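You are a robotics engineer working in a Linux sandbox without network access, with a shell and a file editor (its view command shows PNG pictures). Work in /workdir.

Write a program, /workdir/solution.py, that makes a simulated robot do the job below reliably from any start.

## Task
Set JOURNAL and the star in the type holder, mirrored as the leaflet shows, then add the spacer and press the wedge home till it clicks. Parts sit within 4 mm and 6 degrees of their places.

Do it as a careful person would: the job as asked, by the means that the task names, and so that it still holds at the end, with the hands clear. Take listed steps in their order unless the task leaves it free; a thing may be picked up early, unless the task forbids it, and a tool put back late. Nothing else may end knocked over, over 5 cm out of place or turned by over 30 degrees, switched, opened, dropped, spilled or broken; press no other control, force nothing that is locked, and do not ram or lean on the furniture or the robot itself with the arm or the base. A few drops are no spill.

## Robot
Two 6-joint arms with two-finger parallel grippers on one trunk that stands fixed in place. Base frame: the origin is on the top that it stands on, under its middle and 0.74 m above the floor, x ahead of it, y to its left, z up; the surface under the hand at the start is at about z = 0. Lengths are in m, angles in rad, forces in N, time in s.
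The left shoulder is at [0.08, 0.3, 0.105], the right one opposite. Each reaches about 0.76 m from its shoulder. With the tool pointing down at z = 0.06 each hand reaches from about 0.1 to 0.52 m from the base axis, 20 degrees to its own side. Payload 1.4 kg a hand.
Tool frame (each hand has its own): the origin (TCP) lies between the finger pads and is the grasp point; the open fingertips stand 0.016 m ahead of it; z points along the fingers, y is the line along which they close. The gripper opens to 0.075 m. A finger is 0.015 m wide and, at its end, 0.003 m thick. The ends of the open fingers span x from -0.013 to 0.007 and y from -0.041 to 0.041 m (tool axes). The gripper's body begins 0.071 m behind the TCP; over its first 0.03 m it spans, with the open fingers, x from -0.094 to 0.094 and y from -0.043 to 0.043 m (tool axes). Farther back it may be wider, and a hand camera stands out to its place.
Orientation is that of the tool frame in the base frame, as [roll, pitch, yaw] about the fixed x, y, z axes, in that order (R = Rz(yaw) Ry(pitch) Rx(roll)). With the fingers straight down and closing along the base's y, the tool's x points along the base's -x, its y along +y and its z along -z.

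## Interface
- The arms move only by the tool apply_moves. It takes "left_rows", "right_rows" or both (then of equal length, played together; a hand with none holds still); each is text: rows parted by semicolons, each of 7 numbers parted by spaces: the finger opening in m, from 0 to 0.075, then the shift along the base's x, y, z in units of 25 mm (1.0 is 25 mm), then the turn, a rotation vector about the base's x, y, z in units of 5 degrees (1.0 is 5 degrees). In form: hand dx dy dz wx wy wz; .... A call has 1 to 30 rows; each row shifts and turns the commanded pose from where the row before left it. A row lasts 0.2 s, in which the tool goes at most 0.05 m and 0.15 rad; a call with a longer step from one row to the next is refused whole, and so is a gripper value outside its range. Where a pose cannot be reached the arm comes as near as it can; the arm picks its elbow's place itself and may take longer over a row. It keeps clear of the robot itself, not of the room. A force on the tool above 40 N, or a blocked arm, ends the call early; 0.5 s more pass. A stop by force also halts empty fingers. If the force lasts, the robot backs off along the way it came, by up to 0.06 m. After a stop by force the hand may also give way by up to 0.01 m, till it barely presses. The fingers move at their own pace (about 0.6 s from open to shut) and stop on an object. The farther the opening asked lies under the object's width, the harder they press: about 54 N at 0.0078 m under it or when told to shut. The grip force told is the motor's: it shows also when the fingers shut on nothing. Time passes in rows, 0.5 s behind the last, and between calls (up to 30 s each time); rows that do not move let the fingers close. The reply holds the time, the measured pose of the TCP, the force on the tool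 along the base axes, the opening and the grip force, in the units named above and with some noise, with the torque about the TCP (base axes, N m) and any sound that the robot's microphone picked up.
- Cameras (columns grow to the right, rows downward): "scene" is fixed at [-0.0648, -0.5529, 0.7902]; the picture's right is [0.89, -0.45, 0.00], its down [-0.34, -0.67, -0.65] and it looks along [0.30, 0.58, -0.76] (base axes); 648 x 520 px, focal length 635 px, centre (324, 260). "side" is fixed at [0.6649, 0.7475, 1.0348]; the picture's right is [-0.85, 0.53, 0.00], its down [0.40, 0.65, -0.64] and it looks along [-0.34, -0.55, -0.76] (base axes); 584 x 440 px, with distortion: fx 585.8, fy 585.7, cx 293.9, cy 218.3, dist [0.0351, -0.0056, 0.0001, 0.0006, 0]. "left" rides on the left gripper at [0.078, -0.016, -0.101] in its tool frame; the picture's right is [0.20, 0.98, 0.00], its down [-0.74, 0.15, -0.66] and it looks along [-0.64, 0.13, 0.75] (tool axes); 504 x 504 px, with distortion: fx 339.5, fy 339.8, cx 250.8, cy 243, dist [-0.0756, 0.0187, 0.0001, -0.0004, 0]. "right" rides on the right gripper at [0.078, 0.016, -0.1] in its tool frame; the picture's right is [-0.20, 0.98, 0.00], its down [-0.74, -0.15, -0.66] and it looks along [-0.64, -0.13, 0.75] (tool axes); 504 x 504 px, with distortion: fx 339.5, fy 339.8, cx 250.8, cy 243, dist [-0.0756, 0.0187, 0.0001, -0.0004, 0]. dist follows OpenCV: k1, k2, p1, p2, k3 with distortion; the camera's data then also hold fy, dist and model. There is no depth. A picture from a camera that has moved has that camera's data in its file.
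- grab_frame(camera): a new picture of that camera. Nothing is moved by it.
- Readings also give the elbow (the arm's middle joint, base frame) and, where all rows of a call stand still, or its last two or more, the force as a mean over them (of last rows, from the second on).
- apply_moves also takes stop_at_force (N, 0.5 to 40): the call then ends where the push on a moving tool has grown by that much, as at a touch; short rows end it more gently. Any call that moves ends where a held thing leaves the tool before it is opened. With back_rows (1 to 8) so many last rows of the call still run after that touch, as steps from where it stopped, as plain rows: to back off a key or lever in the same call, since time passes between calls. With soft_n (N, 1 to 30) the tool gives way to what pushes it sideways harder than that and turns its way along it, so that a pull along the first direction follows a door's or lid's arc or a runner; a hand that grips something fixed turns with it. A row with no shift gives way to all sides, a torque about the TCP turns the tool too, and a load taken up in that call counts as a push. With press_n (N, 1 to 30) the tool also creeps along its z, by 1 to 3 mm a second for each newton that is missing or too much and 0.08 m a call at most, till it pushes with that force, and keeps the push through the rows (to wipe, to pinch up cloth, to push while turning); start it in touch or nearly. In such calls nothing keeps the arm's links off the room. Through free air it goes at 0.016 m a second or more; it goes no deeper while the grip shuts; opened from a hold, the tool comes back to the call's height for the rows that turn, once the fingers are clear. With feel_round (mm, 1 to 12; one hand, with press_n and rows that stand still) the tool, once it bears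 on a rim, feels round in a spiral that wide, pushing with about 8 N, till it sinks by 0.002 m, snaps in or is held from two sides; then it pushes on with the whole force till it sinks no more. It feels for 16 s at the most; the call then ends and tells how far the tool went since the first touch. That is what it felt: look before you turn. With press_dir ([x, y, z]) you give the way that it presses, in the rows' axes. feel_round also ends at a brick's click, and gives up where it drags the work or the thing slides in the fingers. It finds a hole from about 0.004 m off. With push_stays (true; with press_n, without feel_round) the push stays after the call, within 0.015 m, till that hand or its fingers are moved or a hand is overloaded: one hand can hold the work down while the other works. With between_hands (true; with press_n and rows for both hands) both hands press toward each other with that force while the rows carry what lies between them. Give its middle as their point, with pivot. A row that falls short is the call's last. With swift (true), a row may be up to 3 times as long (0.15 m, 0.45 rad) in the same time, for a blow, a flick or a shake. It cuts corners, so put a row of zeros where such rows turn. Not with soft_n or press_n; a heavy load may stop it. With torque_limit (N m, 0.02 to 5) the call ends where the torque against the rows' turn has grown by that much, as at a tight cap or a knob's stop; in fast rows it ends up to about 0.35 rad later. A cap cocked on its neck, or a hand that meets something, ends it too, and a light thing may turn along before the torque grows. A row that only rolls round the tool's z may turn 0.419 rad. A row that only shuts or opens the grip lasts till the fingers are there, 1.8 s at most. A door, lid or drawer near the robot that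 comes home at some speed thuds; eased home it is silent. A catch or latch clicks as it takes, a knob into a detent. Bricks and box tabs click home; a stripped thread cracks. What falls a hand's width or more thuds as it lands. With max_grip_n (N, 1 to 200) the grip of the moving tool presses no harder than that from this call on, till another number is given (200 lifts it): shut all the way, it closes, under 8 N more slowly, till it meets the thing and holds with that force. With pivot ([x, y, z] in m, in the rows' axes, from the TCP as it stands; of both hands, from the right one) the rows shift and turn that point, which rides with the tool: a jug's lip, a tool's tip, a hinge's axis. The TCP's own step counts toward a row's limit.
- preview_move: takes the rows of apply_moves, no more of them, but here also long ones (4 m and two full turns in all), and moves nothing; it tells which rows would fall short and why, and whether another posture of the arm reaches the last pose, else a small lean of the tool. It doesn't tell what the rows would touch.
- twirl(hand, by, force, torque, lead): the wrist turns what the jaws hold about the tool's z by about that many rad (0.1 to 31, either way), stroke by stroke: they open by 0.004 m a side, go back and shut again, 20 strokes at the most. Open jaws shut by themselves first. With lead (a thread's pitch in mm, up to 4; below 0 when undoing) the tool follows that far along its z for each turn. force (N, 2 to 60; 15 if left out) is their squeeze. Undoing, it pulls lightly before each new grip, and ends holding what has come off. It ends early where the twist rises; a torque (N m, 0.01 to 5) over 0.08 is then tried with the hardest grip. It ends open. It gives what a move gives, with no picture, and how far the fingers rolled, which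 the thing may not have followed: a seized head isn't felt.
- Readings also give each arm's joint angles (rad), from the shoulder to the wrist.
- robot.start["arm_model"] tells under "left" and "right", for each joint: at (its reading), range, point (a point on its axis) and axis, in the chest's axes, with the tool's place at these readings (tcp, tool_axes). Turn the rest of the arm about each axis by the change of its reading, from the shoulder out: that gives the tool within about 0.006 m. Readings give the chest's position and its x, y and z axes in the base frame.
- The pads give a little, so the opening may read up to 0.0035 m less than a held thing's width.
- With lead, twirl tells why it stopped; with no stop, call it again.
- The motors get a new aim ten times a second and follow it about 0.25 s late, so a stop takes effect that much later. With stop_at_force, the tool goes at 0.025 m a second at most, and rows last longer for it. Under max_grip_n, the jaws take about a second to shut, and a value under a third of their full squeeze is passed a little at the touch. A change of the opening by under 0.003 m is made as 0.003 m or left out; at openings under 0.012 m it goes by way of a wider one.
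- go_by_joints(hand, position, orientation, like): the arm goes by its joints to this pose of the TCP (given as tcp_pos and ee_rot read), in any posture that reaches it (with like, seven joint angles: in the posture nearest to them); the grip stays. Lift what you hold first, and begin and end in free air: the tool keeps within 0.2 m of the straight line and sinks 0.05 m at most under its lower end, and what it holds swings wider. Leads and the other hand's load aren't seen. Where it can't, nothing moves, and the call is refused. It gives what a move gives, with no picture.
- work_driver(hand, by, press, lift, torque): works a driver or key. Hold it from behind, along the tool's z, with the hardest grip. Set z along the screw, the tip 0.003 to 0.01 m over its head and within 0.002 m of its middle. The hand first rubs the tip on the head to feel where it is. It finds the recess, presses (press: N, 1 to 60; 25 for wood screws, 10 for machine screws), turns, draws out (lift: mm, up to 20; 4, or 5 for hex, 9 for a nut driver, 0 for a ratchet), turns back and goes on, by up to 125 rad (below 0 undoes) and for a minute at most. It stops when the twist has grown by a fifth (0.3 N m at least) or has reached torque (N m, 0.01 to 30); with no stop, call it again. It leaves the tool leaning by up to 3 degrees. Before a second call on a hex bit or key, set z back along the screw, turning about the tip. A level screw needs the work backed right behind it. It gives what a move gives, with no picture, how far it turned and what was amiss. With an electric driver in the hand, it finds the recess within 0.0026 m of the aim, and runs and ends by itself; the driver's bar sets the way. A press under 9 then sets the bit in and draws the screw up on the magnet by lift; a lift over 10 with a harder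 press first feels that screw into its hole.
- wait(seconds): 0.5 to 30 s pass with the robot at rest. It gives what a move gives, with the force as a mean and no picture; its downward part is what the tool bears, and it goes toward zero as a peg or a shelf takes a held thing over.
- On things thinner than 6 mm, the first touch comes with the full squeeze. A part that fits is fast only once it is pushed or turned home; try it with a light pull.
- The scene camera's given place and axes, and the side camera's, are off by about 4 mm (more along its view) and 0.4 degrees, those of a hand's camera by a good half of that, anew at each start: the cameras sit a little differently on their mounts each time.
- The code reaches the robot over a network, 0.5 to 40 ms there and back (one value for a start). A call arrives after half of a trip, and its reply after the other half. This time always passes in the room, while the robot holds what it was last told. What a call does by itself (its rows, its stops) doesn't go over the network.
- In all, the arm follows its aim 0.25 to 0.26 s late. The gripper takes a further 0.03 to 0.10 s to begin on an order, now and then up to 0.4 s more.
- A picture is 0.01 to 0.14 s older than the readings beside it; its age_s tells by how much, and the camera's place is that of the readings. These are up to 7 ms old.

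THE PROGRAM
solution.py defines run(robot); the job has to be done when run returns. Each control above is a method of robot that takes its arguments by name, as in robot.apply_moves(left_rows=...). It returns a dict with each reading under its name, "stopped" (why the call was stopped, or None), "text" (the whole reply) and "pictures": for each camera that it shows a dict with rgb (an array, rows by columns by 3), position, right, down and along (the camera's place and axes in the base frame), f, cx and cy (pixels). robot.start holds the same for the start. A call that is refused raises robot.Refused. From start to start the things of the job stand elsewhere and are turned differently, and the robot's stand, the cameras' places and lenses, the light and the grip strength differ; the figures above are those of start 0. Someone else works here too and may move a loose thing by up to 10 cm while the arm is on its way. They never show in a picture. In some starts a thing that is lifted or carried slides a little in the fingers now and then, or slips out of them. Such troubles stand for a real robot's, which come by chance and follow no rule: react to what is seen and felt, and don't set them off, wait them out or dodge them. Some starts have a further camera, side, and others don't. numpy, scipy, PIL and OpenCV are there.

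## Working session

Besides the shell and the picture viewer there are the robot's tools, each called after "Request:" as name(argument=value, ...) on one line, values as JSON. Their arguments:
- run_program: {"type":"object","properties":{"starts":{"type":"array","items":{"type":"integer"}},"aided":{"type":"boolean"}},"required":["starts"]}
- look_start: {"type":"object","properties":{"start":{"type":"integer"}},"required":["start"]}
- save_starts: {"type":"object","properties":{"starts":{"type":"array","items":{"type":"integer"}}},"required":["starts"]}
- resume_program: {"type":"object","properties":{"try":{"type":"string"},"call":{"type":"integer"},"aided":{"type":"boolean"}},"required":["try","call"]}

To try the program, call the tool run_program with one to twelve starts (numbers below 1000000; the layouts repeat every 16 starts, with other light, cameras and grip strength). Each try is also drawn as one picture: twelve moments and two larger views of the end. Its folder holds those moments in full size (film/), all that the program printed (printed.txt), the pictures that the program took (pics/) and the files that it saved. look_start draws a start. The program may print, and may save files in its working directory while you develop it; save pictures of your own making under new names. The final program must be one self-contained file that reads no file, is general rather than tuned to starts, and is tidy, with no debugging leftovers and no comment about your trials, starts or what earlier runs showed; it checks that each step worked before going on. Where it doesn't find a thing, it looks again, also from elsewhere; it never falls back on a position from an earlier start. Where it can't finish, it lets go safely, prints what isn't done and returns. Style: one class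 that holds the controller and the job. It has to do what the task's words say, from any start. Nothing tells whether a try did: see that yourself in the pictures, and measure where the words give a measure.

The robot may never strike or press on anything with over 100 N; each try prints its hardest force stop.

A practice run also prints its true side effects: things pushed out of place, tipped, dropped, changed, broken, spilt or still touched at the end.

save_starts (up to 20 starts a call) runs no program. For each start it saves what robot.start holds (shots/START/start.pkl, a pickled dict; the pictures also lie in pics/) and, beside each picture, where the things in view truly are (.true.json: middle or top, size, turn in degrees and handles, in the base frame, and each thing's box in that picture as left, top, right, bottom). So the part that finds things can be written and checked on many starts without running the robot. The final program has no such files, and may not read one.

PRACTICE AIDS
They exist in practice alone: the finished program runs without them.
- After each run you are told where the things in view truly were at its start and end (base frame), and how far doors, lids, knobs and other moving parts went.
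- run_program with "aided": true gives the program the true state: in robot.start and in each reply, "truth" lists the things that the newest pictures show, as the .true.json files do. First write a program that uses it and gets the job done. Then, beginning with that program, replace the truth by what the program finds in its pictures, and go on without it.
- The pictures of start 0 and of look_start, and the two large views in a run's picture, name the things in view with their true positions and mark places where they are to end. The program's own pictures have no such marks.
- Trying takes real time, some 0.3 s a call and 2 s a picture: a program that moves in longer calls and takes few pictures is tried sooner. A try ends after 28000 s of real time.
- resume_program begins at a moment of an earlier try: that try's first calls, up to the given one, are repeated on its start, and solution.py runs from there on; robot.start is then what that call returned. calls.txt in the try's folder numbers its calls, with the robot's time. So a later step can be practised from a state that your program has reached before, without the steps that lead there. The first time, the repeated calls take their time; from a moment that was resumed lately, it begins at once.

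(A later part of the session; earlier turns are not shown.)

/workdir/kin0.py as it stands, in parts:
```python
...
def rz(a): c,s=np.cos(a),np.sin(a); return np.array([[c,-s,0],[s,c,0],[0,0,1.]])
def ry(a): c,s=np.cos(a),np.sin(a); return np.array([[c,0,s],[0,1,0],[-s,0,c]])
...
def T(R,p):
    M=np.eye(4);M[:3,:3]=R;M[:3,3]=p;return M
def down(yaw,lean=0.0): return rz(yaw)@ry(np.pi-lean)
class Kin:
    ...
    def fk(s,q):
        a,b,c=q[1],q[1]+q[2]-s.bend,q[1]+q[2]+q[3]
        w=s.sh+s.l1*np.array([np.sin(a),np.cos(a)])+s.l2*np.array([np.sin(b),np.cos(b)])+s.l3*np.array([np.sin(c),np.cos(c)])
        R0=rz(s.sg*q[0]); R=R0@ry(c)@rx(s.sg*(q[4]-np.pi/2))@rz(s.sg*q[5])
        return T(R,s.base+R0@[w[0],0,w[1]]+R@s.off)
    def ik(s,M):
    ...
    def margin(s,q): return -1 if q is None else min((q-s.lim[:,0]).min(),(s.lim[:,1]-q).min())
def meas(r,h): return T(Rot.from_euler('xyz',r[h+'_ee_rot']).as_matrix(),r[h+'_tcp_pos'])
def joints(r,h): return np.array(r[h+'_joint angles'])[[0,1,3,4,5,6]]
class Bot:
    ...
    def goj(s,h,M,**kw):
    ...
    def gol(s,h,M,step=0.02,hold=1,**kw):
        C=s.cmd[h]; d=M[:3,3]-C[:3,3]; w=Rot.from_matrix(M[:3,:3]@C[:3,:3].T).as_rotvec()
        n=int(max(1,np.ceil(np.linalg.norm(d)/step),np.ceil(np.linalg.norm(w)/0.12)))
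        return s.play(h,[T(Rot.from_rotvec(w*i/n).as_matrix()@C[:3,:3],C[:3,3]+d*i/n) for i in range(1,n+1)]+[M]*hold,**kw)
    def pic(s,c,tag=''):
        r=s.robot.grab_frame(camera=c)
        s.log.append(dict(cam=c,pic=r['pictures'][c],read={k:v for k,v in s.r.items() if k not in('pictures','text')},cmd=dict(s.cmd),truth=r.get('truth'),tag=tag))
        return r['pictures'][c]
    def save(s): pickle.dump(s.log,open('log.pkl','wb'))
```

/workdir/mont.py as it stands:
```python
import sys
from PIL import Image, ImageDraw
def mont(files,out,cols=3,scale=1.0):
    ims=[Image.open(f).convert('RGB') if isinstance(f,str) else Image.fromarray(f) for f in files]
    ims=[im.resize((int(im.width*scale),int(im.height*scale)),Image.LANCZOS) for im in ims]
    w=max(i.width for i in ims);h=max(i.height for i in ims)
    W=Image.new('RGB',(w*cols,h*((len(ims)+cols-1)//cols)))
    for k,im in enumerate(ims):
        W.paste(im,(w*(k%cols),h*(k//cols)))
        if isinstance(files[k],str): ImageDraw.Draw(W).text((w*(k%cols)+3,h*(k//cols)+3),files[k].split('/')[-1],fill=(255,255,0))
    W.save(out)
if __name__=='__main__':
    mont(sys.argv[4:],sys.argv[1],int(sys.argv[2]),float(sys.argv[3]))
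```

View /workdir/tmp/a.png

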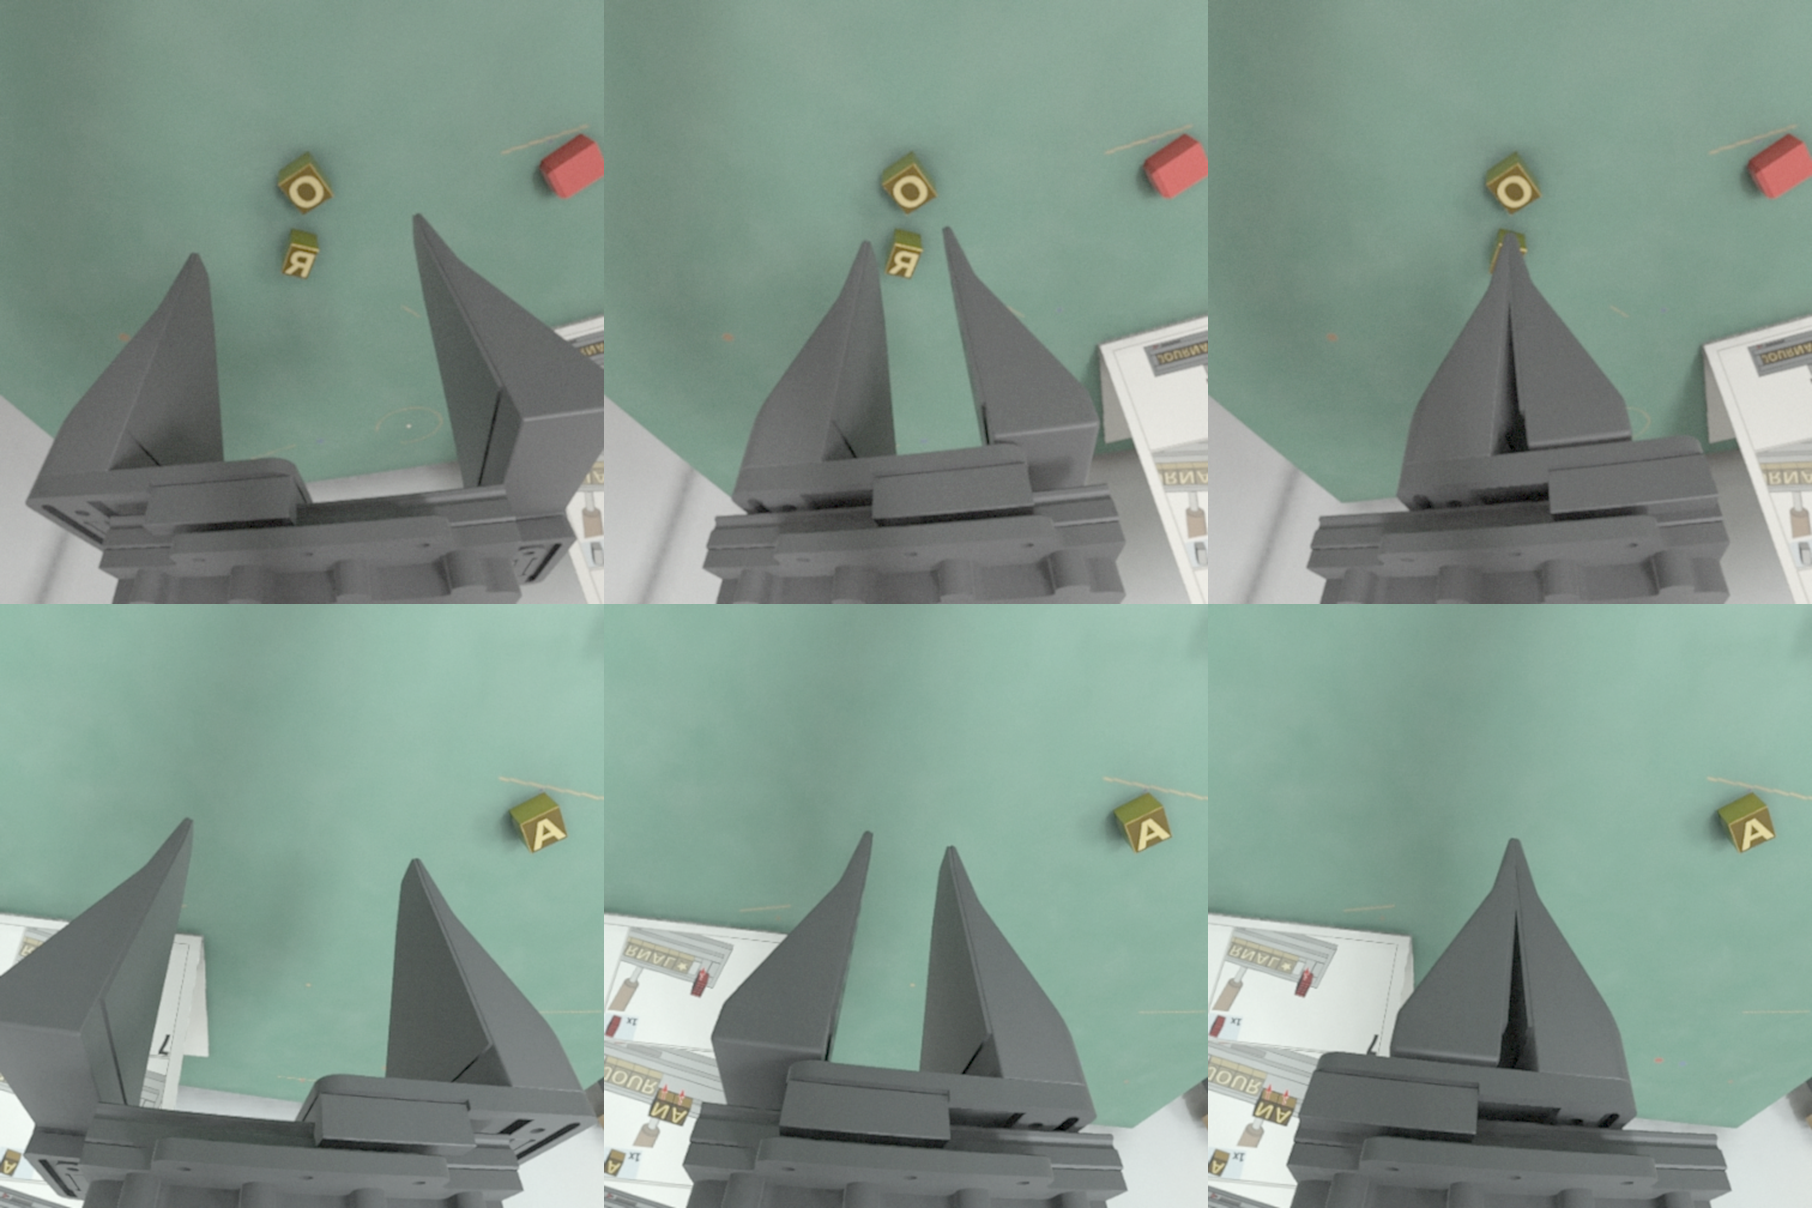

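```bash
cd /workdir; cat > vis0.py <<'EOF'
import numpy as np, cv2, pickle
from kin0 import *
from scipy.spatial import ConvexHull
np.set_printoptions(suppress=True,precision=2,linewidth=220)
def campose(pic):
    R=np.array([pic['right'],pic['down'],pic['along']]).T; u,_,v=np.linalg.svd(R); return T(u@v,pic['position'])
def app(M,P): return P@M[:3,:3].T+M[:3,3]
inv=np.linalg.inv
def tw(v): return T(Rot.from_rotvec(v[3:6]).as_matrix(),v[:3])
def untw(M): return np.r_[M[:3,3],Rot.from_matrix(M[:3,:3]).as_rotvec()]
def proj(pic,c):
    z=np.maximum(c[...,2],1e-3); x=c[...,0]/z; y=c[...,1]/z; k=pic.get('dist',np.zeros(5)); r=np.minimum(x*x+y*y,2.0)
    s=1+r*(k[0]+r*(k[1]+r*k[4]))
    return np.stack([pic['cx']+pic['f']*(x*s+2*k[2]*x*y+k[3]*(r+2*x*x)),pic['cy']+pic.get('fy',pic['f'])*(y*s+k[2]*(r+2*y*y)+2*k[3]*x*y)],-1)
def rays(pic,uv):
    K=np.array([[pic['f'],0,pic['cx']],[0,pic.get('fy',pic['f']),pic['cy']],[0,0,1]])
    p=cv2.undistortPoints(np.asarray(uv,float).reshape(-1,1,2),K,np.array(pic.get('dist',np.zeros(5))))[:,0]
    return np.c_[p,np.ones(len(p))]
def candidates(img,uv,n,reach,K=6):
    s=np.arange(-reach-2.5,reach+2.51,0.5); t=np.array([-2.,-1,0,1,2]); tn=n[:,::-1]*[1,-1]
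    g=(uv[:,None,None]+n[:,None,None]*s[None,None,:,None]+tn[:,None,None]*t[None,:,None,None]).astype(np.float32).reshape(-1,len(s),2)
    pr=cv2.remap(img,g[...,0],g[...,1],cv2.INTER_LINEAR,borderMode=cv2.BORDER_REPLICATE).reshape(len(uv),5,len(s),3).mean(1)
    d=(2*(pr[:,3:-1]-pr[:,1:-3])+(pr[:,4:]-pr[:,:-4]))/4
    e=np.sqrt((d*d).mean(-1)); lv=pr[:,2:-2].mean(-1)+20
    a,b,c=e[:,:-2],e[:,1:-1],e[:,2:]
    pk=np.where((b>a)&(b>=c),b/lv[:,1:-1],0); off=s[3:-3]+0.25*(a-c)/np.minimum(a-2*b+c,-1e-6)
    ix=np.argsort(-pk,1)[:,:K]; st=np.take_along_axis(pk,ix,1)
    return np.take_along_axis(off,ix,1),st**2/(st**2+0.05**2)
def em(J,S,W,x,P0,m0,sigmas,unit=0.3):
    for sg in sigmas:
        w=W*np.exp(-0.5*((S-(J@x)[:,None])/sg)**2); tot=w.sum(1)
        t=(w*S).sum(1)/np.maximum(tot,1e-12); g=tot/(tot+0.15)*unit/sg**2
        H=J.T@(J*g[:,None]); x=np.linalg.solve(H+P0,J.T@(g*t)+P0@m0)
    q=(W*np.exp(-0.5*((S-(J@x)[:,None])/0.9)**2)).max(1)
    return x,H,q,t,g
def box(x0,x1,y0,y1,z0,z1): return np.array([[x,y,z] for x in(x0,x1) for y in(y0,y1) for z in(z0,z1)],float)
def hidden(P,eye,solids):
    out=np.zeros(len(P),bool); d=eye-P
    for eq in solids:
        a=P@eq[:,:3].T+eq[:,3]+0.0002; b=d@eq[:,:3].T; t=-a/np.where(np.abs(b)<1e-12,1e-12,b)
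        out|=np.where(b<0,t,0).max(1).clip(0)<np.where(b>=0,t,1).min(1)
    return out
G=dict(PL=116.5,W=36.3,zp=12.6,RL=109.8,RW=24.7,zr=22.,CL=98.5,CW=12.9,ch=1.3,cz=1.3,hr=11.,hz=11.,h0=68.,h1=155.,rr=5.,l0=28,l1=75,ly0=26.5,ly1=35,t0=80,t1=97)
def holder(g,eye):
    globals().update(g); E=[]
    for s in(1,-1):
        E+=[((-PL,s*W,zp-.5),(PL,s*W,zp-.5)),((s*PL,-W,zp-.5),(s*PL,W,zp-.5)),((-RL,s*RW,zr),(RL,s*RW,zr)),((-RL,s*RW,zp),(RL,s*RW,zp)),
            ((-RL,s*(CW+ch),zr),(RL,s*(CW+ch),zr)),((-CL,s*CW,zr-cz),(CL,s*CW,zr-cz)),((-CL,s*CW,zp),(CL,s*CW,zp)),
            ((s*RL,-RW,zr),(s*RL,RW,zr)),((s*RL,-RW,zp),(s*RL,RW,zp)),((s*CL,-CW,zr),(s*CL,CW,zr)),((s*CL,-CW,zp),(s*CL,CW,zp))]
        e=eye*1000-[0,0,hz]; e[1]=0; d=np.linalg.norm(e); e/=d
        for r,a,b in((hr,h0+3,h1-3),(rr,W+4,h0-6)):
            o=r*(e*r/d+s*np.sqrt(1-(r/d)**2)*np.array([e[2],0,-e[0]]))+[0,0,hz]; E.append((o+[0,a,0],o+[0,b,0]))
    E+=[((l0,-ly0,zp),(l0,-ly1,zp)),((l1,-ly0,zp),(l1,-ly1,zp)),((t1,-ly0,zp),(t1,-ly1,zp)),((t1,-ly0,zp),(t0,-(ly0+ly1)/2,zp)),((t1,-ly1,zp),(t0,-(ly0+ly1)/2,zp))]
    return np.array(E,float)/1000
def holder_solids(g):
    globals().update(g); S=[box(-PL,PL,-W,W,0,zp-.5)]
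    for s in(1,-1):
        S+=[np.array([[x,s*y,z] for x in(-RL,RL) for y,z in((CW,0),(CW,zr-cz),(CW+ch,zr),(RW,zr),(RW,0))]),box(s*CL,s*RL,-CW,CW,0,zr)]
    S.append(np.array([[(hr-.5)*np.cos(a),y,hz+(hr-.5)*np.sin(a)] for a in np.arange(8)*np.pi/4 for y in(h0,h1)]))
    return [np.unique(ConvexHull(v/1000).equations.round(9),axis=0) for v in S]
def free_mask(h):
    m=np.ones((504,504),np.uint8); P=np.array([(0,400),(35,350),(125,245),(152,198),(168,200),(182,225),(194,372),(255,372),(268,395),(368,390),(334,200),(338,168),(356,166),(392,208),(504,295),(504,504),(0,504)])
    if h=='left': P[:,0]=501-P[:,0]; P[[0,-1],0]=504; P[-3:-1,0]=0
    cv2.fillPoly(m,[P],0); return m
def samples(pic,X,E,solids,mask,gap=7):
    idx=[];fr=[]
    uv=proj(pic,app(X,E))
    for i,e in enumerate(E):
        n=int(np.clip(np.linalg.norm(uv[i,0]-uv[i,1])/gap,1,40)); idx+=[i]*n; fr+=list((np.arange(n)+.5)/n)
    idx=np.array(idx);fr=np.array(fr)[:,None]; P=E[idx,0]*(1-fr)+E[idx,1]*fr
    c=app(X,P); u=proj(pic,c); d=E[idx,1]-E[idx,0]; t=proj(pic,app(X,P+d*1e-3))-u; t/=np.linalg.norm(t,axis=1)[:,None]+1e-12
    ok=(c[:,2]>0.03)&(u>4).all(1)&(u<np.array(mask.shape[::-1])-5).all(1)&(np.hypot(c[:,0],c[:,1])<1.3*c[:,2]); ui=np.where(ok[:,None],u,0).astype(int)
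    ok&=(mask[ui[:,1],ui[:,0]]>0)&~hidden(P,inv(X)[:3,3],solids)
    return P[ok],u[ok],(t[:,::-1]*[1,-1])[ok],idx[ok],fr[ok]
def fit_holder(pic,X0,g,solids,mask,sd,tries=30,reach0=30):
    img=pic['rgb'].astype(np.float32); X=X0; rng=np.random.default_rng(0); P0=np.diag(1/sd**2)
    for reach in([reach0,8,4] if tries else [5,3]):
        E=holder(g,inv(X)[:3,3]); P,u,n,idx,fr=samples(pic,X,E,solids,mask)
        if len(P)<30: return None
        J=np.stack([((proj(pic,app(X@tw(v*1e-5),P))-u)*n).sum(1)/1e-5 for v in np.eye(6)],1)
        S,Wt=candidates(img,u,n,reach,K=8 if reach>10 else 4); m0=-untw(inv(X0)@X)
        if reach>5:
            A=J.T@J/len(J)/(reach*0.45)**2*6+P0; Lc=np.linalg.cholesky(inv(A))
            R=[em(J,S,Wt,Lc@rng.normal(size=6)*(i>0),P0,m0,([8,6,5,4,3,3,2,2] if reach>10 else [2.5,2])+[1.5,1.5,1,1]) for i in range(tries)]
            x,H,q,t,gw=max(R,key=lambda r:r[2].sum())
        else: x,H,q,t,gw=em(J,S,Wt,np.zeros(6),P0,m0,[1.5,1,1,.8,.8,.7,.7])
        Xp=X; X=X@tw(x)
    return dict(X=X,H=H,q=q.mean(),n=len(P),idx=idx,fr=fr,meas=u+n*t[:,None],nrm=n,w=gw,P=P)
def draw(pic,P,X,sc=2):
    im=cv2.resize((255*(pic['rgb']/255.)**0.7).astype(np.uint8),None,fx=sc,fy=sc,interpolation=cv2.INTER_CUBIC)
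    for p in (proj(pic,app(X,P))+.5)*sc-.5: cv2.circle(im,(int(p[0]*16),int(p[1]*16)),14,(255,0,255),-1,cv2.LINE_AA,4)
    return im
def holder_truth(l):
    t=[t for t in l['truth'] if t['name']=='type holder'][0]; R=rz(np.radians(t['yaw'])); return T(R,np.array(t['centre'])*[1,1,0]-R@[0,0.0595,0])
EOF
cat > t1.py <<'EOF'
from vis0 import *
from mont import mont
import time
out={}; ims=[]; SOL=holder_solids(G)
for st in(0,8,15):
    L=[l for l in pickle.load(open(f'runs/006_start{st}/log.pkl','rb'))]; H=holder_truth(L[1]); t0=time.time()
    for i,l in enumerate(L):
        if l['tag'] in('grip','start'): continue
        X0=inv(campose(l['pic']))@H; m=free_mask(l['cam']); sd=np.array([.015,.015,.008,.06,.06,.06])
        if l['tag']=='cal':
            best=None
            for d in([0,0],[.012,.012],[-.012,.012],[.012,-.012],[-.012,-.012]):
                r=fit_holder(l['pic'],X0@tw(np.r_[d,0,0,0,0]),G,SOL,m,sd,tries=12)
                if r and(best is None or r['q']>best['q']): best=r
            r=best; last=r
        else: r=fit_holder(l['pic'],last['X'],G,SOL,m,sd,tries=6,reach0=9)
        out[st,i]=r
        if l['tag']=='cal' and i%19==1: ims.append(draw(l['pic'],r['P'],r['X'],1.3))
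    print(st,time.time()-t0,np.array([out[st,i]['q'] for i,l in enumerate(L) if l['tag']=='cal']))
pickle.dump(out,open('tmp/fits.pkl','wb')); mont(ims[:6],'tmp/a.png',3)
EOF
python3 t1.py
```

```text
0 6.005937099456787 [0.79 0.77 0.79 0.78 0.78 0.8  0.81 0.79 0.81 0.79 0.76 0.79 0.78 0.75 0.8  0.73 0.61 0.77 0.79 0.58 0.74 0.78 0.65 0.62 0.59 0.71 0.61 0.66 0.63 0.66 0.72 0.71 0.64 0.67 0.66 0.65 0.63 0.69 0.67 0.6  0.68 0.7  0.65
 0.71]
8 6.101964712142944 [0.62 0.68 0.64 0.69 0.62 0.63 0.69 0.7  0.69 0.68 0.68 0.67 0.65 0.63 0.7  0.7  0.62 0.64 0.68 0.71 0.65 0.65 0.65 0.61 0.67 0.69 0.66 0.66 0.7  0.67 0.62 0.67 0.61 0.55 0.65 0.65 0.69 0.72 0.65 0.66 0.7  0.67 0.66
 0.68]
15 6.136443614959717 [0.57 0.66 0.57 0.65 0.52 0.59 0.57 0.68 0.56 0.54 0.57 0.61 0.61 0.67 0.54 0.56 0.6  0.64 0.56 0.6  0.56 0.58 0.62 0.69 0.68 0.7  0.67 0.67 0.7  0.68 0.69 0.67 0.63 0.69 0.68 0.68 0.6  0.65 0.67 0.68 0.65 0.65 0.67
 0.67]
```

View /workdir/tmp/a.png

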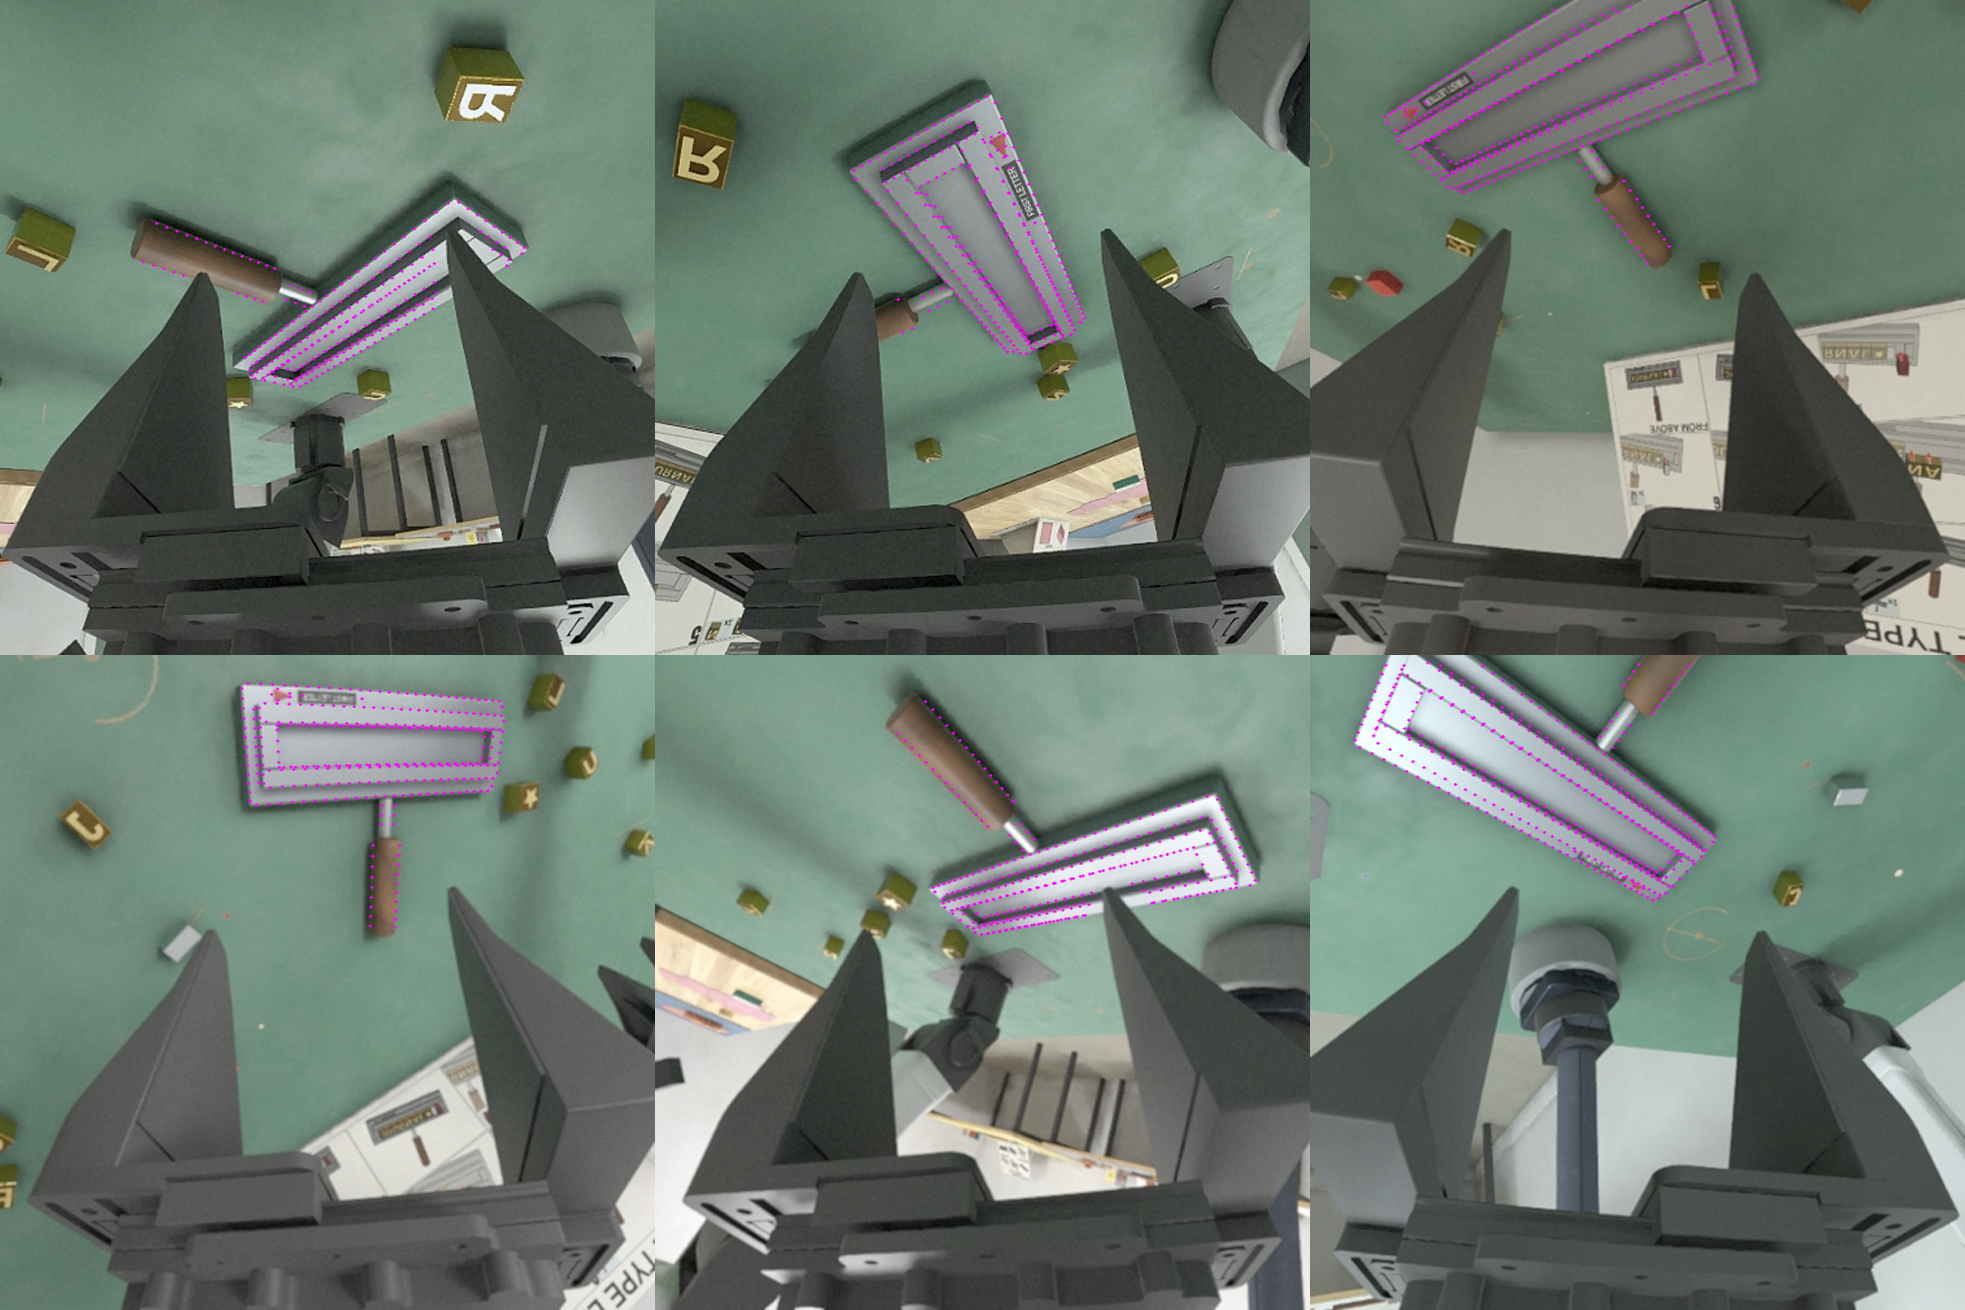

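```bash
cd /workdir; cat > t2.py <<'EOF'
from vis0 import *
out=pickle.load(open('tmp/fits.pkl','rb')); Ls={st:pickle.load(open(f'runs/006_start{st}/log.pkl','rb')) for st in(0,8,15)}
g=dict(G); keys=[k for k in g if k not in('PL','h0','h1','ly0','ly1')]; sd=np.array([.015,.015,.008,.06,.06,.06])
g['hr']=10.;g['hz']=12.
for it in range(7):
    SOL=holder_solids(g); A=np.eye(len(keys))*0.5; b=np.zeros(len(keys)); qs=[]
    for (st,i),r in out.items():
        l=Ls[st][i]
        if l['tag']!='cal' and it<6: continue
        pic=l['pic']; r=fit_holder(pic,r['X'],g,SOL,free_mask(l['cam']),sd,tries=4*(it in(2,6)),reach0=8); out[st,i]=r; X=r['X']; qs.append(r['q'])
        def f(g,X):
            E=holder(g,inv(X)[:3,3]); P=E[r['idx'],0]*(1-r['fr'])+E[r['idx'],1]*r['fr']; return ((proj(pic,app(X,P))-r['meas'])*r['nrm']).sum(1)*np.sqrt(r['w'])
        f0=f(g,X); Jg=np.stack([(f({**g,k:g[k]+.01},X)-f0)/.01 for k in keys],1); Jx=np.stack([(f(g,X@tw(v*1e-5))-f0)/1e-5 for v in np.eye(6)],1)
        Q=np.linalg.qr(Jx)[0]; Jg-=Q@(Q.T@Jg); A+=Jg.T@Jg; b-=Jg.T@f0
    d=np.linalg.solve(A,b)
    for k,v in zip(keys,d): g[k]+=v*1.5
    print(np.mean(qs).round(3),{k:round(float(v),2) for k,v in g.items()}) if it>4 else 0
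pickle.dump(out,open('tmp/fits.pkl','wb')); pickle.dump(g,open('tmp/g.pkl','wb'))
# backlash test
for st in(0,8):
  for i,l in enumerate(Ls[st]):
    if l['tag'].startswith('back') and l['tag'].endswith('-1') and Ls[st][i-1]['tag'].endswith('+1') and i<(36 if st==0 else 18):
        H=holder_truth(l); e=[]
        for j in(i-1,i):
            m=Ls[st][j]; Mr=meas(m['read'],m['cam']); E=inv(Mr)@campose(m['pic']); Mt=H@inv(out[st,j]['X'])@inv(E)
            e.append(np.r_[(Mt-Mr)[:3,3]*1e3,np.degrees(Rot.from_matrix(Mt[:3,:3]@Mr[:3,:3].T).as_rotvec())])
        print(st,l['tag'],e[0],e[0]-e[1],np.degrees(joints(Ls[st][i-1]['read'],l['cam'])-joints(l['read'],l['cam'])))
EOF
python3 t2.py
```

```text
0.706 {'PL': 116.5, 'W': 36.79, 'zp': 13.36, 'RL': 109.02, 'RW': 25.09, 'zr': 22.22, 'CL': 97.29, 'CW': 13.58, 'ch': 0.16, 'cz': 0.68, 'hr': 10.94, 'hz': 11.02, 'h0': 68.0, 'h1': 155.0, 'rr': 4.64, 'l0': 31.7, 'l1': 74.39, 'ly0': 26.5, 'ly1': 35.0, 't0': 80.82, 't1': 95.35}
0.71 {'PL': 116.5, 'W': 36.76, 'zp': 13.54, 'RL': 109.02, 'RW': 25.1, 'zr': 22.36, 'CL': 97.32, 'CW': 13.54, 'ch': 0.15, 'cz': 0.51, 'hr': 11.13, 'hz': 10.7, 'h0': 68.0, 'h1': 155.0, 'rr': 4.59, 'l0': 32.33, 'l1': 74.39, 'ly0': 26.5, 'ly1': 35.0, 't0': 80.71, 't1': 95.36}
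0 back0-1 [ 4.86 -0.91 -1.11 -3.51 -2.33  4.22] [-1.06  1.31  0.44 -0.04 -0.06  0.26] [ 0.4   0.11  0.17 -0.11  0.52 -0.11]
0 back1-1 [ 5.61 -1.81 -1.56 -3.44 -2.29  4.05] [-0.05  0.09 -0.49  0.1   0.03  0.07] [ 0.    0.92  0.    0.11 -0.11  0.  ]
0 back2-1 [ 5.65 -1.84 -0.99 -3.49 -2.37  4.05] [-0.13 -0.02  0.49 -0.02 -0.12  0.07] [-0.11 -0.11  0.52 -0.06 -0.11 -0.11]
0 back4-1 [ 5.46 -2.01 -0.74 -3.52 -2.34  4.  ] [ 0.02 -0.53  0.03  0.01 -0.06 -0.08] [ 0.11  0.06 -0.17  0.29  0.63  0.11]
0 back5-1 [ 5.68 -1.6  -1.11 -3.47 -2.32  3.99] [ 0.1   0.01 -0.12  0.03 -0.02 -0.12] [ 0.    0.06  0.    0.   -0.11  0.4 ]
0 back0-1 [ 6.1  -1.15 -2.34 -2.75 -2.75  4.49] [-0.8   0.74 -0.2  -0.02  0.13  0.41] [ 0.23 -0.17  0.17 -0.06  0.    0.11]
0 back1-1 [ 6.45 -1.74 -2.58 -2.72 -2.9   4.11] [ 0.12 -0.06 -0.83  0.01  0.08 -0.  ] [ 0.    0.52  0.29 -0.34 -0.11  0.  ]
0 back2-1 [ 6.31 -1.79 -1.97 -2.78 -2.93  4.12] [ 0.42  0.    0.5  -0.07  0.04  0.  ] [ 0.   -0.11 -0.06  0.17  0.   -0.11]
0 back3-1 [ 5.4  -1.18 -1.7  -2.79 -2.94  4.33] [-0.3   0.26 -0.09  0.01 -0.04  0.1 ] [-0.06  0.    0.    0.29  0.    0.  ]
0 back4-1 [ 6.37 -1.56 -1.71 -2.8  -2.88  4.21] [-0.01  0.06  0.26 -0.01 -0.03  0.03] [ 0.   -0.06  0.11 -0.34  0.4   0.17]
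0 back5-1 [ 5.53 -1.04 -1.94 -2.78 -2.96  4.26] [-0.57  0.84  0.18 -0.02 -0.06  0.04] [-0.17  0.11  0.    0.11 -0.23  0.11]
8 back0-1 [-2.55  1.52  1.28  1.51  0.42 -1.06] [-2.05 -1.32  0.63  0.07 -0.28  0.17] [ 0.29  0.    0.11 -0.17 -0.06  0.17]
8 back1-1 [-1.56  0.58  1.48  1.49  0.37 -1.3 ] [ 0.44 -0.26  0.16 -0.06 -0.03  0.02] [-0.11  0.8  -0.4   0.29  0.   -0.23]
8 back2-1 [-1.96  1.11  1.6   1.49  0.39 -1.11] [ 0.23 -0.62  0.36  0.05 -0.14 -0.01] [ 0.17 -0.11  0.    0.06  0.17  0.11]
8 back3-1 [-1.48  3.11  0.62  1.45  0.7  -1.03] [ 0.59  2.33 -0.81 -0.07  0.28  0.12] [0.   0.11 0.   0.4  0.   0.06]
8 back4-1 [-2.36  2.12  0.93  1.48  0.5  -1.07] [-0.44  1.3  -0.37 -0.04  0.07  0.15] [-0.11  0.   -0.11 -0.06  0.23 -0.11]
8 back5-1 [-1.44  3.1   0.43  1.43  0.69 -1.18] [ 1.17  5.04 -2.15 -0.06  0.63  0.1 ] [-0.17  0.   -0.11  0.17 -0.11  0.29]
```

```bash
cd /workdir; cat > t3.py <<'EOF'
from vis0 import *
from scipy.optimize import least_squares
out=pickle.load(open('tmp/fits.pkl','rb')); Ls={st:pickle.load(open(f'runs/006_start{st}/log.pkl','rb')) for st in(0,8,15)}
def grav(k,q):
    a,b,c=q[1],q[1]+q[2]-k.bend,q[1]+q[2]+q[3]; t=k.sg*(q[4]-np.pi/2); M=k.fk(q)
    R0=rz(k.sg*q[0]); z=R0.T@M[:3,2]; x=R0.T@M[:3,0]
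    h=0.8*(0.07*z+0.01*x)
    t4=0.074*np.sin(c)*1.1+h[0]; t3=t4+0.252*np.sin(b)*1.9; t2=t3+0.264*np.sin(a)*2.9
    ax5=ry(c)@[k.sg,0,0]; t5=np.cross(h,[0,0,-1])@ax5; t6=np.cross(h,[0,0,-1])@z*k.sg
    return 9.81*np.array([0,t2,t3,t4,t5,t6])
import sys
for st in(0,8,15):
  S=pickle.load(open(f'shots/{st}/start.pkl','rb'))
  for h in('right','left'):
    k=Kin(S,h); L=Ls[st]; I=[i for i,l in enumerate(L) if l['cam']==h and l['tag']=='cal']; H0=holder_truth(L[1])
    E=[inv(meas(L[i]['read'],h))@campose(L[i]['pic']) for i in I]; E0=np.mean(E,0); u,_,v=np.linalg.svd(E0[:3,:3]); E0[:3,:3]=u@v
    Q=[k.ik(campose(L[i]['pic'])@inv(E0)) for i in I]; prev=[joints(L[i-1]['read'],h) for i in I]
    sg=[np.clip((q-p)/0.02,-1,1) for q,p in zip(Q,prev)]; tq=[grav(k,q) for q in Q]
    Lc=[np.linalg.cholesky(inv(inv(out[st,i]['H'])*16+np.diag([2e-4]*3+[1e-3]*3)**2)).T for i in I]
    for name,mask in (('off',[1,0,0,0,0]),('off+grav',[1,1,0,0,0]),('+back',[1,1,1,0,0]),('+gain',[1,1,1,1,0]),('+base',[1,1,1,0,1])):
        def errs(x):
            H=H0@tw(np.r_[x[:2],0,0,0,x[2]]); r=[]
            for n,i in enumerate(I):
                q=Q[n]+x[9:15]+mask[1]*x[15:21]*tq[n]+mask[2]*x[21:27]*sg[n]+mask[3]*x[27:33]*(Q[n]-np.mean(Q,0))
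                C=tw(mask[4]*x[33:39])@k.fk(q)@E0@tw(x[3:9]); r.append(untw(inv(out[st,i]['X'])@inv(C)@H))
            return np.array(r)
        sd=np.r_[.0004,.0004,.006,[.003]*3,[.006]*3,[.06]*6,[.03]*6,[.01]*6,[.05]*6,[.005]*3,[.02]*3]
        s=least_squares(lambda x:np.r_[np.concatenate([Lc[n]@e for n,e in enumerate(errs(x))]),x/sd],np.zeros(39),x_scale=sd,loss='soft_l1',f_scale=2)
        e=errs(s.x)*[1e3,1e3,1e3,57.3,57.3,57.3]; x=s.x
        print(st,h,name,round(s.cost),'rms',np.sqrt((e**2).mean(0)))
        if name=='+back': print('     off',np.degrees(x[9:15]),'grav',np.degrees(x[15:21]),'back',np.degrees(x[21:27]),'cam',x[3:6]*1e3,np.degrees(x[6:9]))
EOF
python3 t3.py
```

```text
0 right off 178 rms [2.09 3.59 1.54 0.8  0.5  0.34]
0 right off+grav 161 rms [2.04 3.53 1.64 0.72 0.54 0.35]
0 right +back 136 rms [2.19 3.28 1.66 0.73 0.55 0.31]
     off [ 0.8   1.89  0.2   0.53  2.87 -3.45] grav [ 0.   -0.1  -0.22  0.41 -0.09 -0.77] back [-0.15 -0.05  0.04  0.01 -0.04 -0.  ] cam [ 0.82  0.94 -1.4 ] [ 0.1  -0.15 -0.21]
0 right +gain 130 rms [2.06 3.15 1.46 0.63 0.62 0.37]
0 right +base 121 rms [2.08 3.22 1.42 0.57 0.45 0.28]
0 left off 76 rms [1.09 0.79 1.6  1.03 0.26 0.2 ]
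0 left off+grav 62 rms [0.89 0.75 1.15 0.66 0.29 0.19]
0 left +back 32 rms [0.86 0.65 1.04 0.55 0.26 0.12]
     off [ 1.    0.24  1.55 -1.16  1.58 -1.12] grav [ 0.    0.05 -0.22  0.83 -0.05 -0.14] back [-0.15  0.05  0.01  0.02  0.04  0.  ] cam [ 0.89  1.81 -0.75] [0.02 0.11 0.07]
0 left +gain 23 rms [0.78 0.62 1.07 0.53 0.32 0.15]
0 left +base 23 rms [0.74 0.63 1.03 0.46 0.24 0.12]
8 right off 79 rms [1.21 2.89 2.13 1.13 0.25 0.29]
8 right off+grav 64 rms [1.16 2.9  2.1  0.86 0.26 0.22]
8 right +back 50 rms [1.17 2.95 2.2  0.77 0.34 0.19]
     off [ 0.1  -1.49  2.06 -2.19 -1.21  1.77] grav [ 0.    0.12 -0.13  0.79  1.27  0.61] back [-0.11 -0.05 -0.04  0.03 -0.   -0.07] cam [-1.52  0.71 -3.22] [0.05 0.   0.08]
8 right +gain 46 rms [1.09 2.87 2.17 0.74 0.32 0.2 ]
8 right +base 40 rms [1.34 2.77 2.14 0.64 0.24 0.19]
8 left off 104 rms [0.88 0.8  1.15 1.1  0.24 0.19]
8 left off+grav 31 rms [0.47 0.45 0.58 0.37 0.27 0.18]
8 left +back 24 rms [0.43 0.4  0.59 0.36 0.31 0.14]
     off [-1.86 -0.76  0.42  0.76 -1.34  2.31] grav [ 0.    0.1   0.08  1.09  1.7  -0.66] back [-0.07  0.02  0.03  0.01  0.02 -0.04] cam [-0.87 -1.08  1.24] [ 0.23 -0.04 -0.04]
8 left +gain 21 rms [0.45 0.36 0.53 0.38 0.29 0.15]
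8 left +base 13 rms [0.51 0.33 0.58 0.36 0.19 0.11]
15 right off 39 rms [1.03 0.57 1.43 0.71 0.5  0.22]
15 right off+grav 28 rms [1.05 0.5  1.21 0.74 0.49 0.21]
15 right +back 23 rms [1.01 0.48 1.18 0.72 0.49 0.19]
     off [-0.09 -0.5  -1.56  0.44  0.32  1.41] grav [-0.    0.09  0.25  0.4   1.09  0.3 ] back [-0.07 -0.01  0.01  0.01 -0.01 -0.03] cam [-4.02 -1.28 -1.71] [-0.23 -0.05  0.09]
15 right +gain 22 rms [0.98 0.46 1.13 0.69 0.47 0.16]
15 right +base 22 rms [0.97 0.47 1.13 0.71 0.47 0.19]
15 left off 56 rms [0.71 0.98 0.97 0.91 0.25 0.17]
15 left off+grav 50 rms [0.8  1.   1.08 0.74 0.24 0.17]
15 left +back 22 rms [0.66 0.68 1.   0.74 0.15 0.11]
     off [-0.48 -0.16  0.15  0.48 -0.11  0.55] grav [-0.    0.09  0.01  0.62  0.77 -0.12] back [-0.12 -0.05 -0.04 -0.03 -0.04 -0.03] cam [-0.34  0.38  2.19] [0.11 0.07 0.06]
15 left +gain 21 rms [0.69 0.67 1.01 0.71 0.17 0.1 ]
15 left +base 11 rms [0.63 0.48 0.72 0.2  0.16 0.11]
```

```bash
cd /workdir
cat > body.py <<'EOF'
def run(robot):
    b=Bot(robot); D=np.radians; rng=np.random.default_rng(1)
    tr={tuple(t['centre']):t for t in robot.start['truth']}
    lf=[t for t in tr.values() if t['name']=='leaflet'][0]; LF=np.linalg.inv(T(rz(D(lf['yaw'])),np.array(lf['centre'])*[1,1,0]))
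    hull=np.array([[0,-.04,.016],[0,.04,.016],[.11,.04,-.09],[.11,-.04,-.09],[-.1,.09,-.08],[-.1,-.09,-.08],[0,.09,-.08],[0,-.09,-.08]])
    for h in ('right','left'):
        k=b.k[h]
        def ok(q):
            M=k.fk(q); P=hull@M[:3,:3].T+M[:3,3]; l=P@LF[:3,:3].T+LF[:3,3]
            return P[:,2].min()>0.04 and ((l[:,1]-0.4*l[:,2]<-0.125)|(abs(l[:,0])>0.26)).all() and np.hypot(P[:,0],P[:,1]).min()>0.09 and (P[:,1]*k.sg).max()<0.15 and np.hypot(*(P[:,:2]-k.base[:2]).T).min()>0.09
        home=b.cmd[h]; b.gol(h,T(home[:3,:3],k.base+(home[:3,3]-k.base)*[0.75,0.75,0]+[0,0,0.14])); home=b.cmd[h]
        for t in tr.values():
            if t['name'] in('leaflet','type holder') or t['centre'][1]*k.sg>0: continue
            n=0
            for it in range(60):
                yaw=D(t['yaw'])+rng.integers(4)*np.pi/2 if n<2 else rng.uniform(0,6.28)
                z=[0.062,0.065,0.1][n]; lean=0 if n<1 and it<20 else rng.uniform(-.6,.3)
                R=down(yaw,lean); p=np.array(t['centre'])*[1,1,0]+[0,0,0.02]-R[:,2]*(z-0.02)+R[:,0]*(z-0.05)*0.3
                q=k.ik(T(R,p))
                if k.margin(q)<0.03 or not ok(q): continue
                q0=k.ik(b.cmd[h])
                if not all(ok(q0+(q-q0)*s) for s in np.linspace(0.1,1,12)): continue
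                b.goj(h,k.fk(q)); b.pic(h,('part',t)); n+=1
                if n==3: break
        b.goj(h,home)
    b.pic('scene')
    b.save()
EOF
cat kin0.py body.py > solution.py
```

```text
(no output)
```

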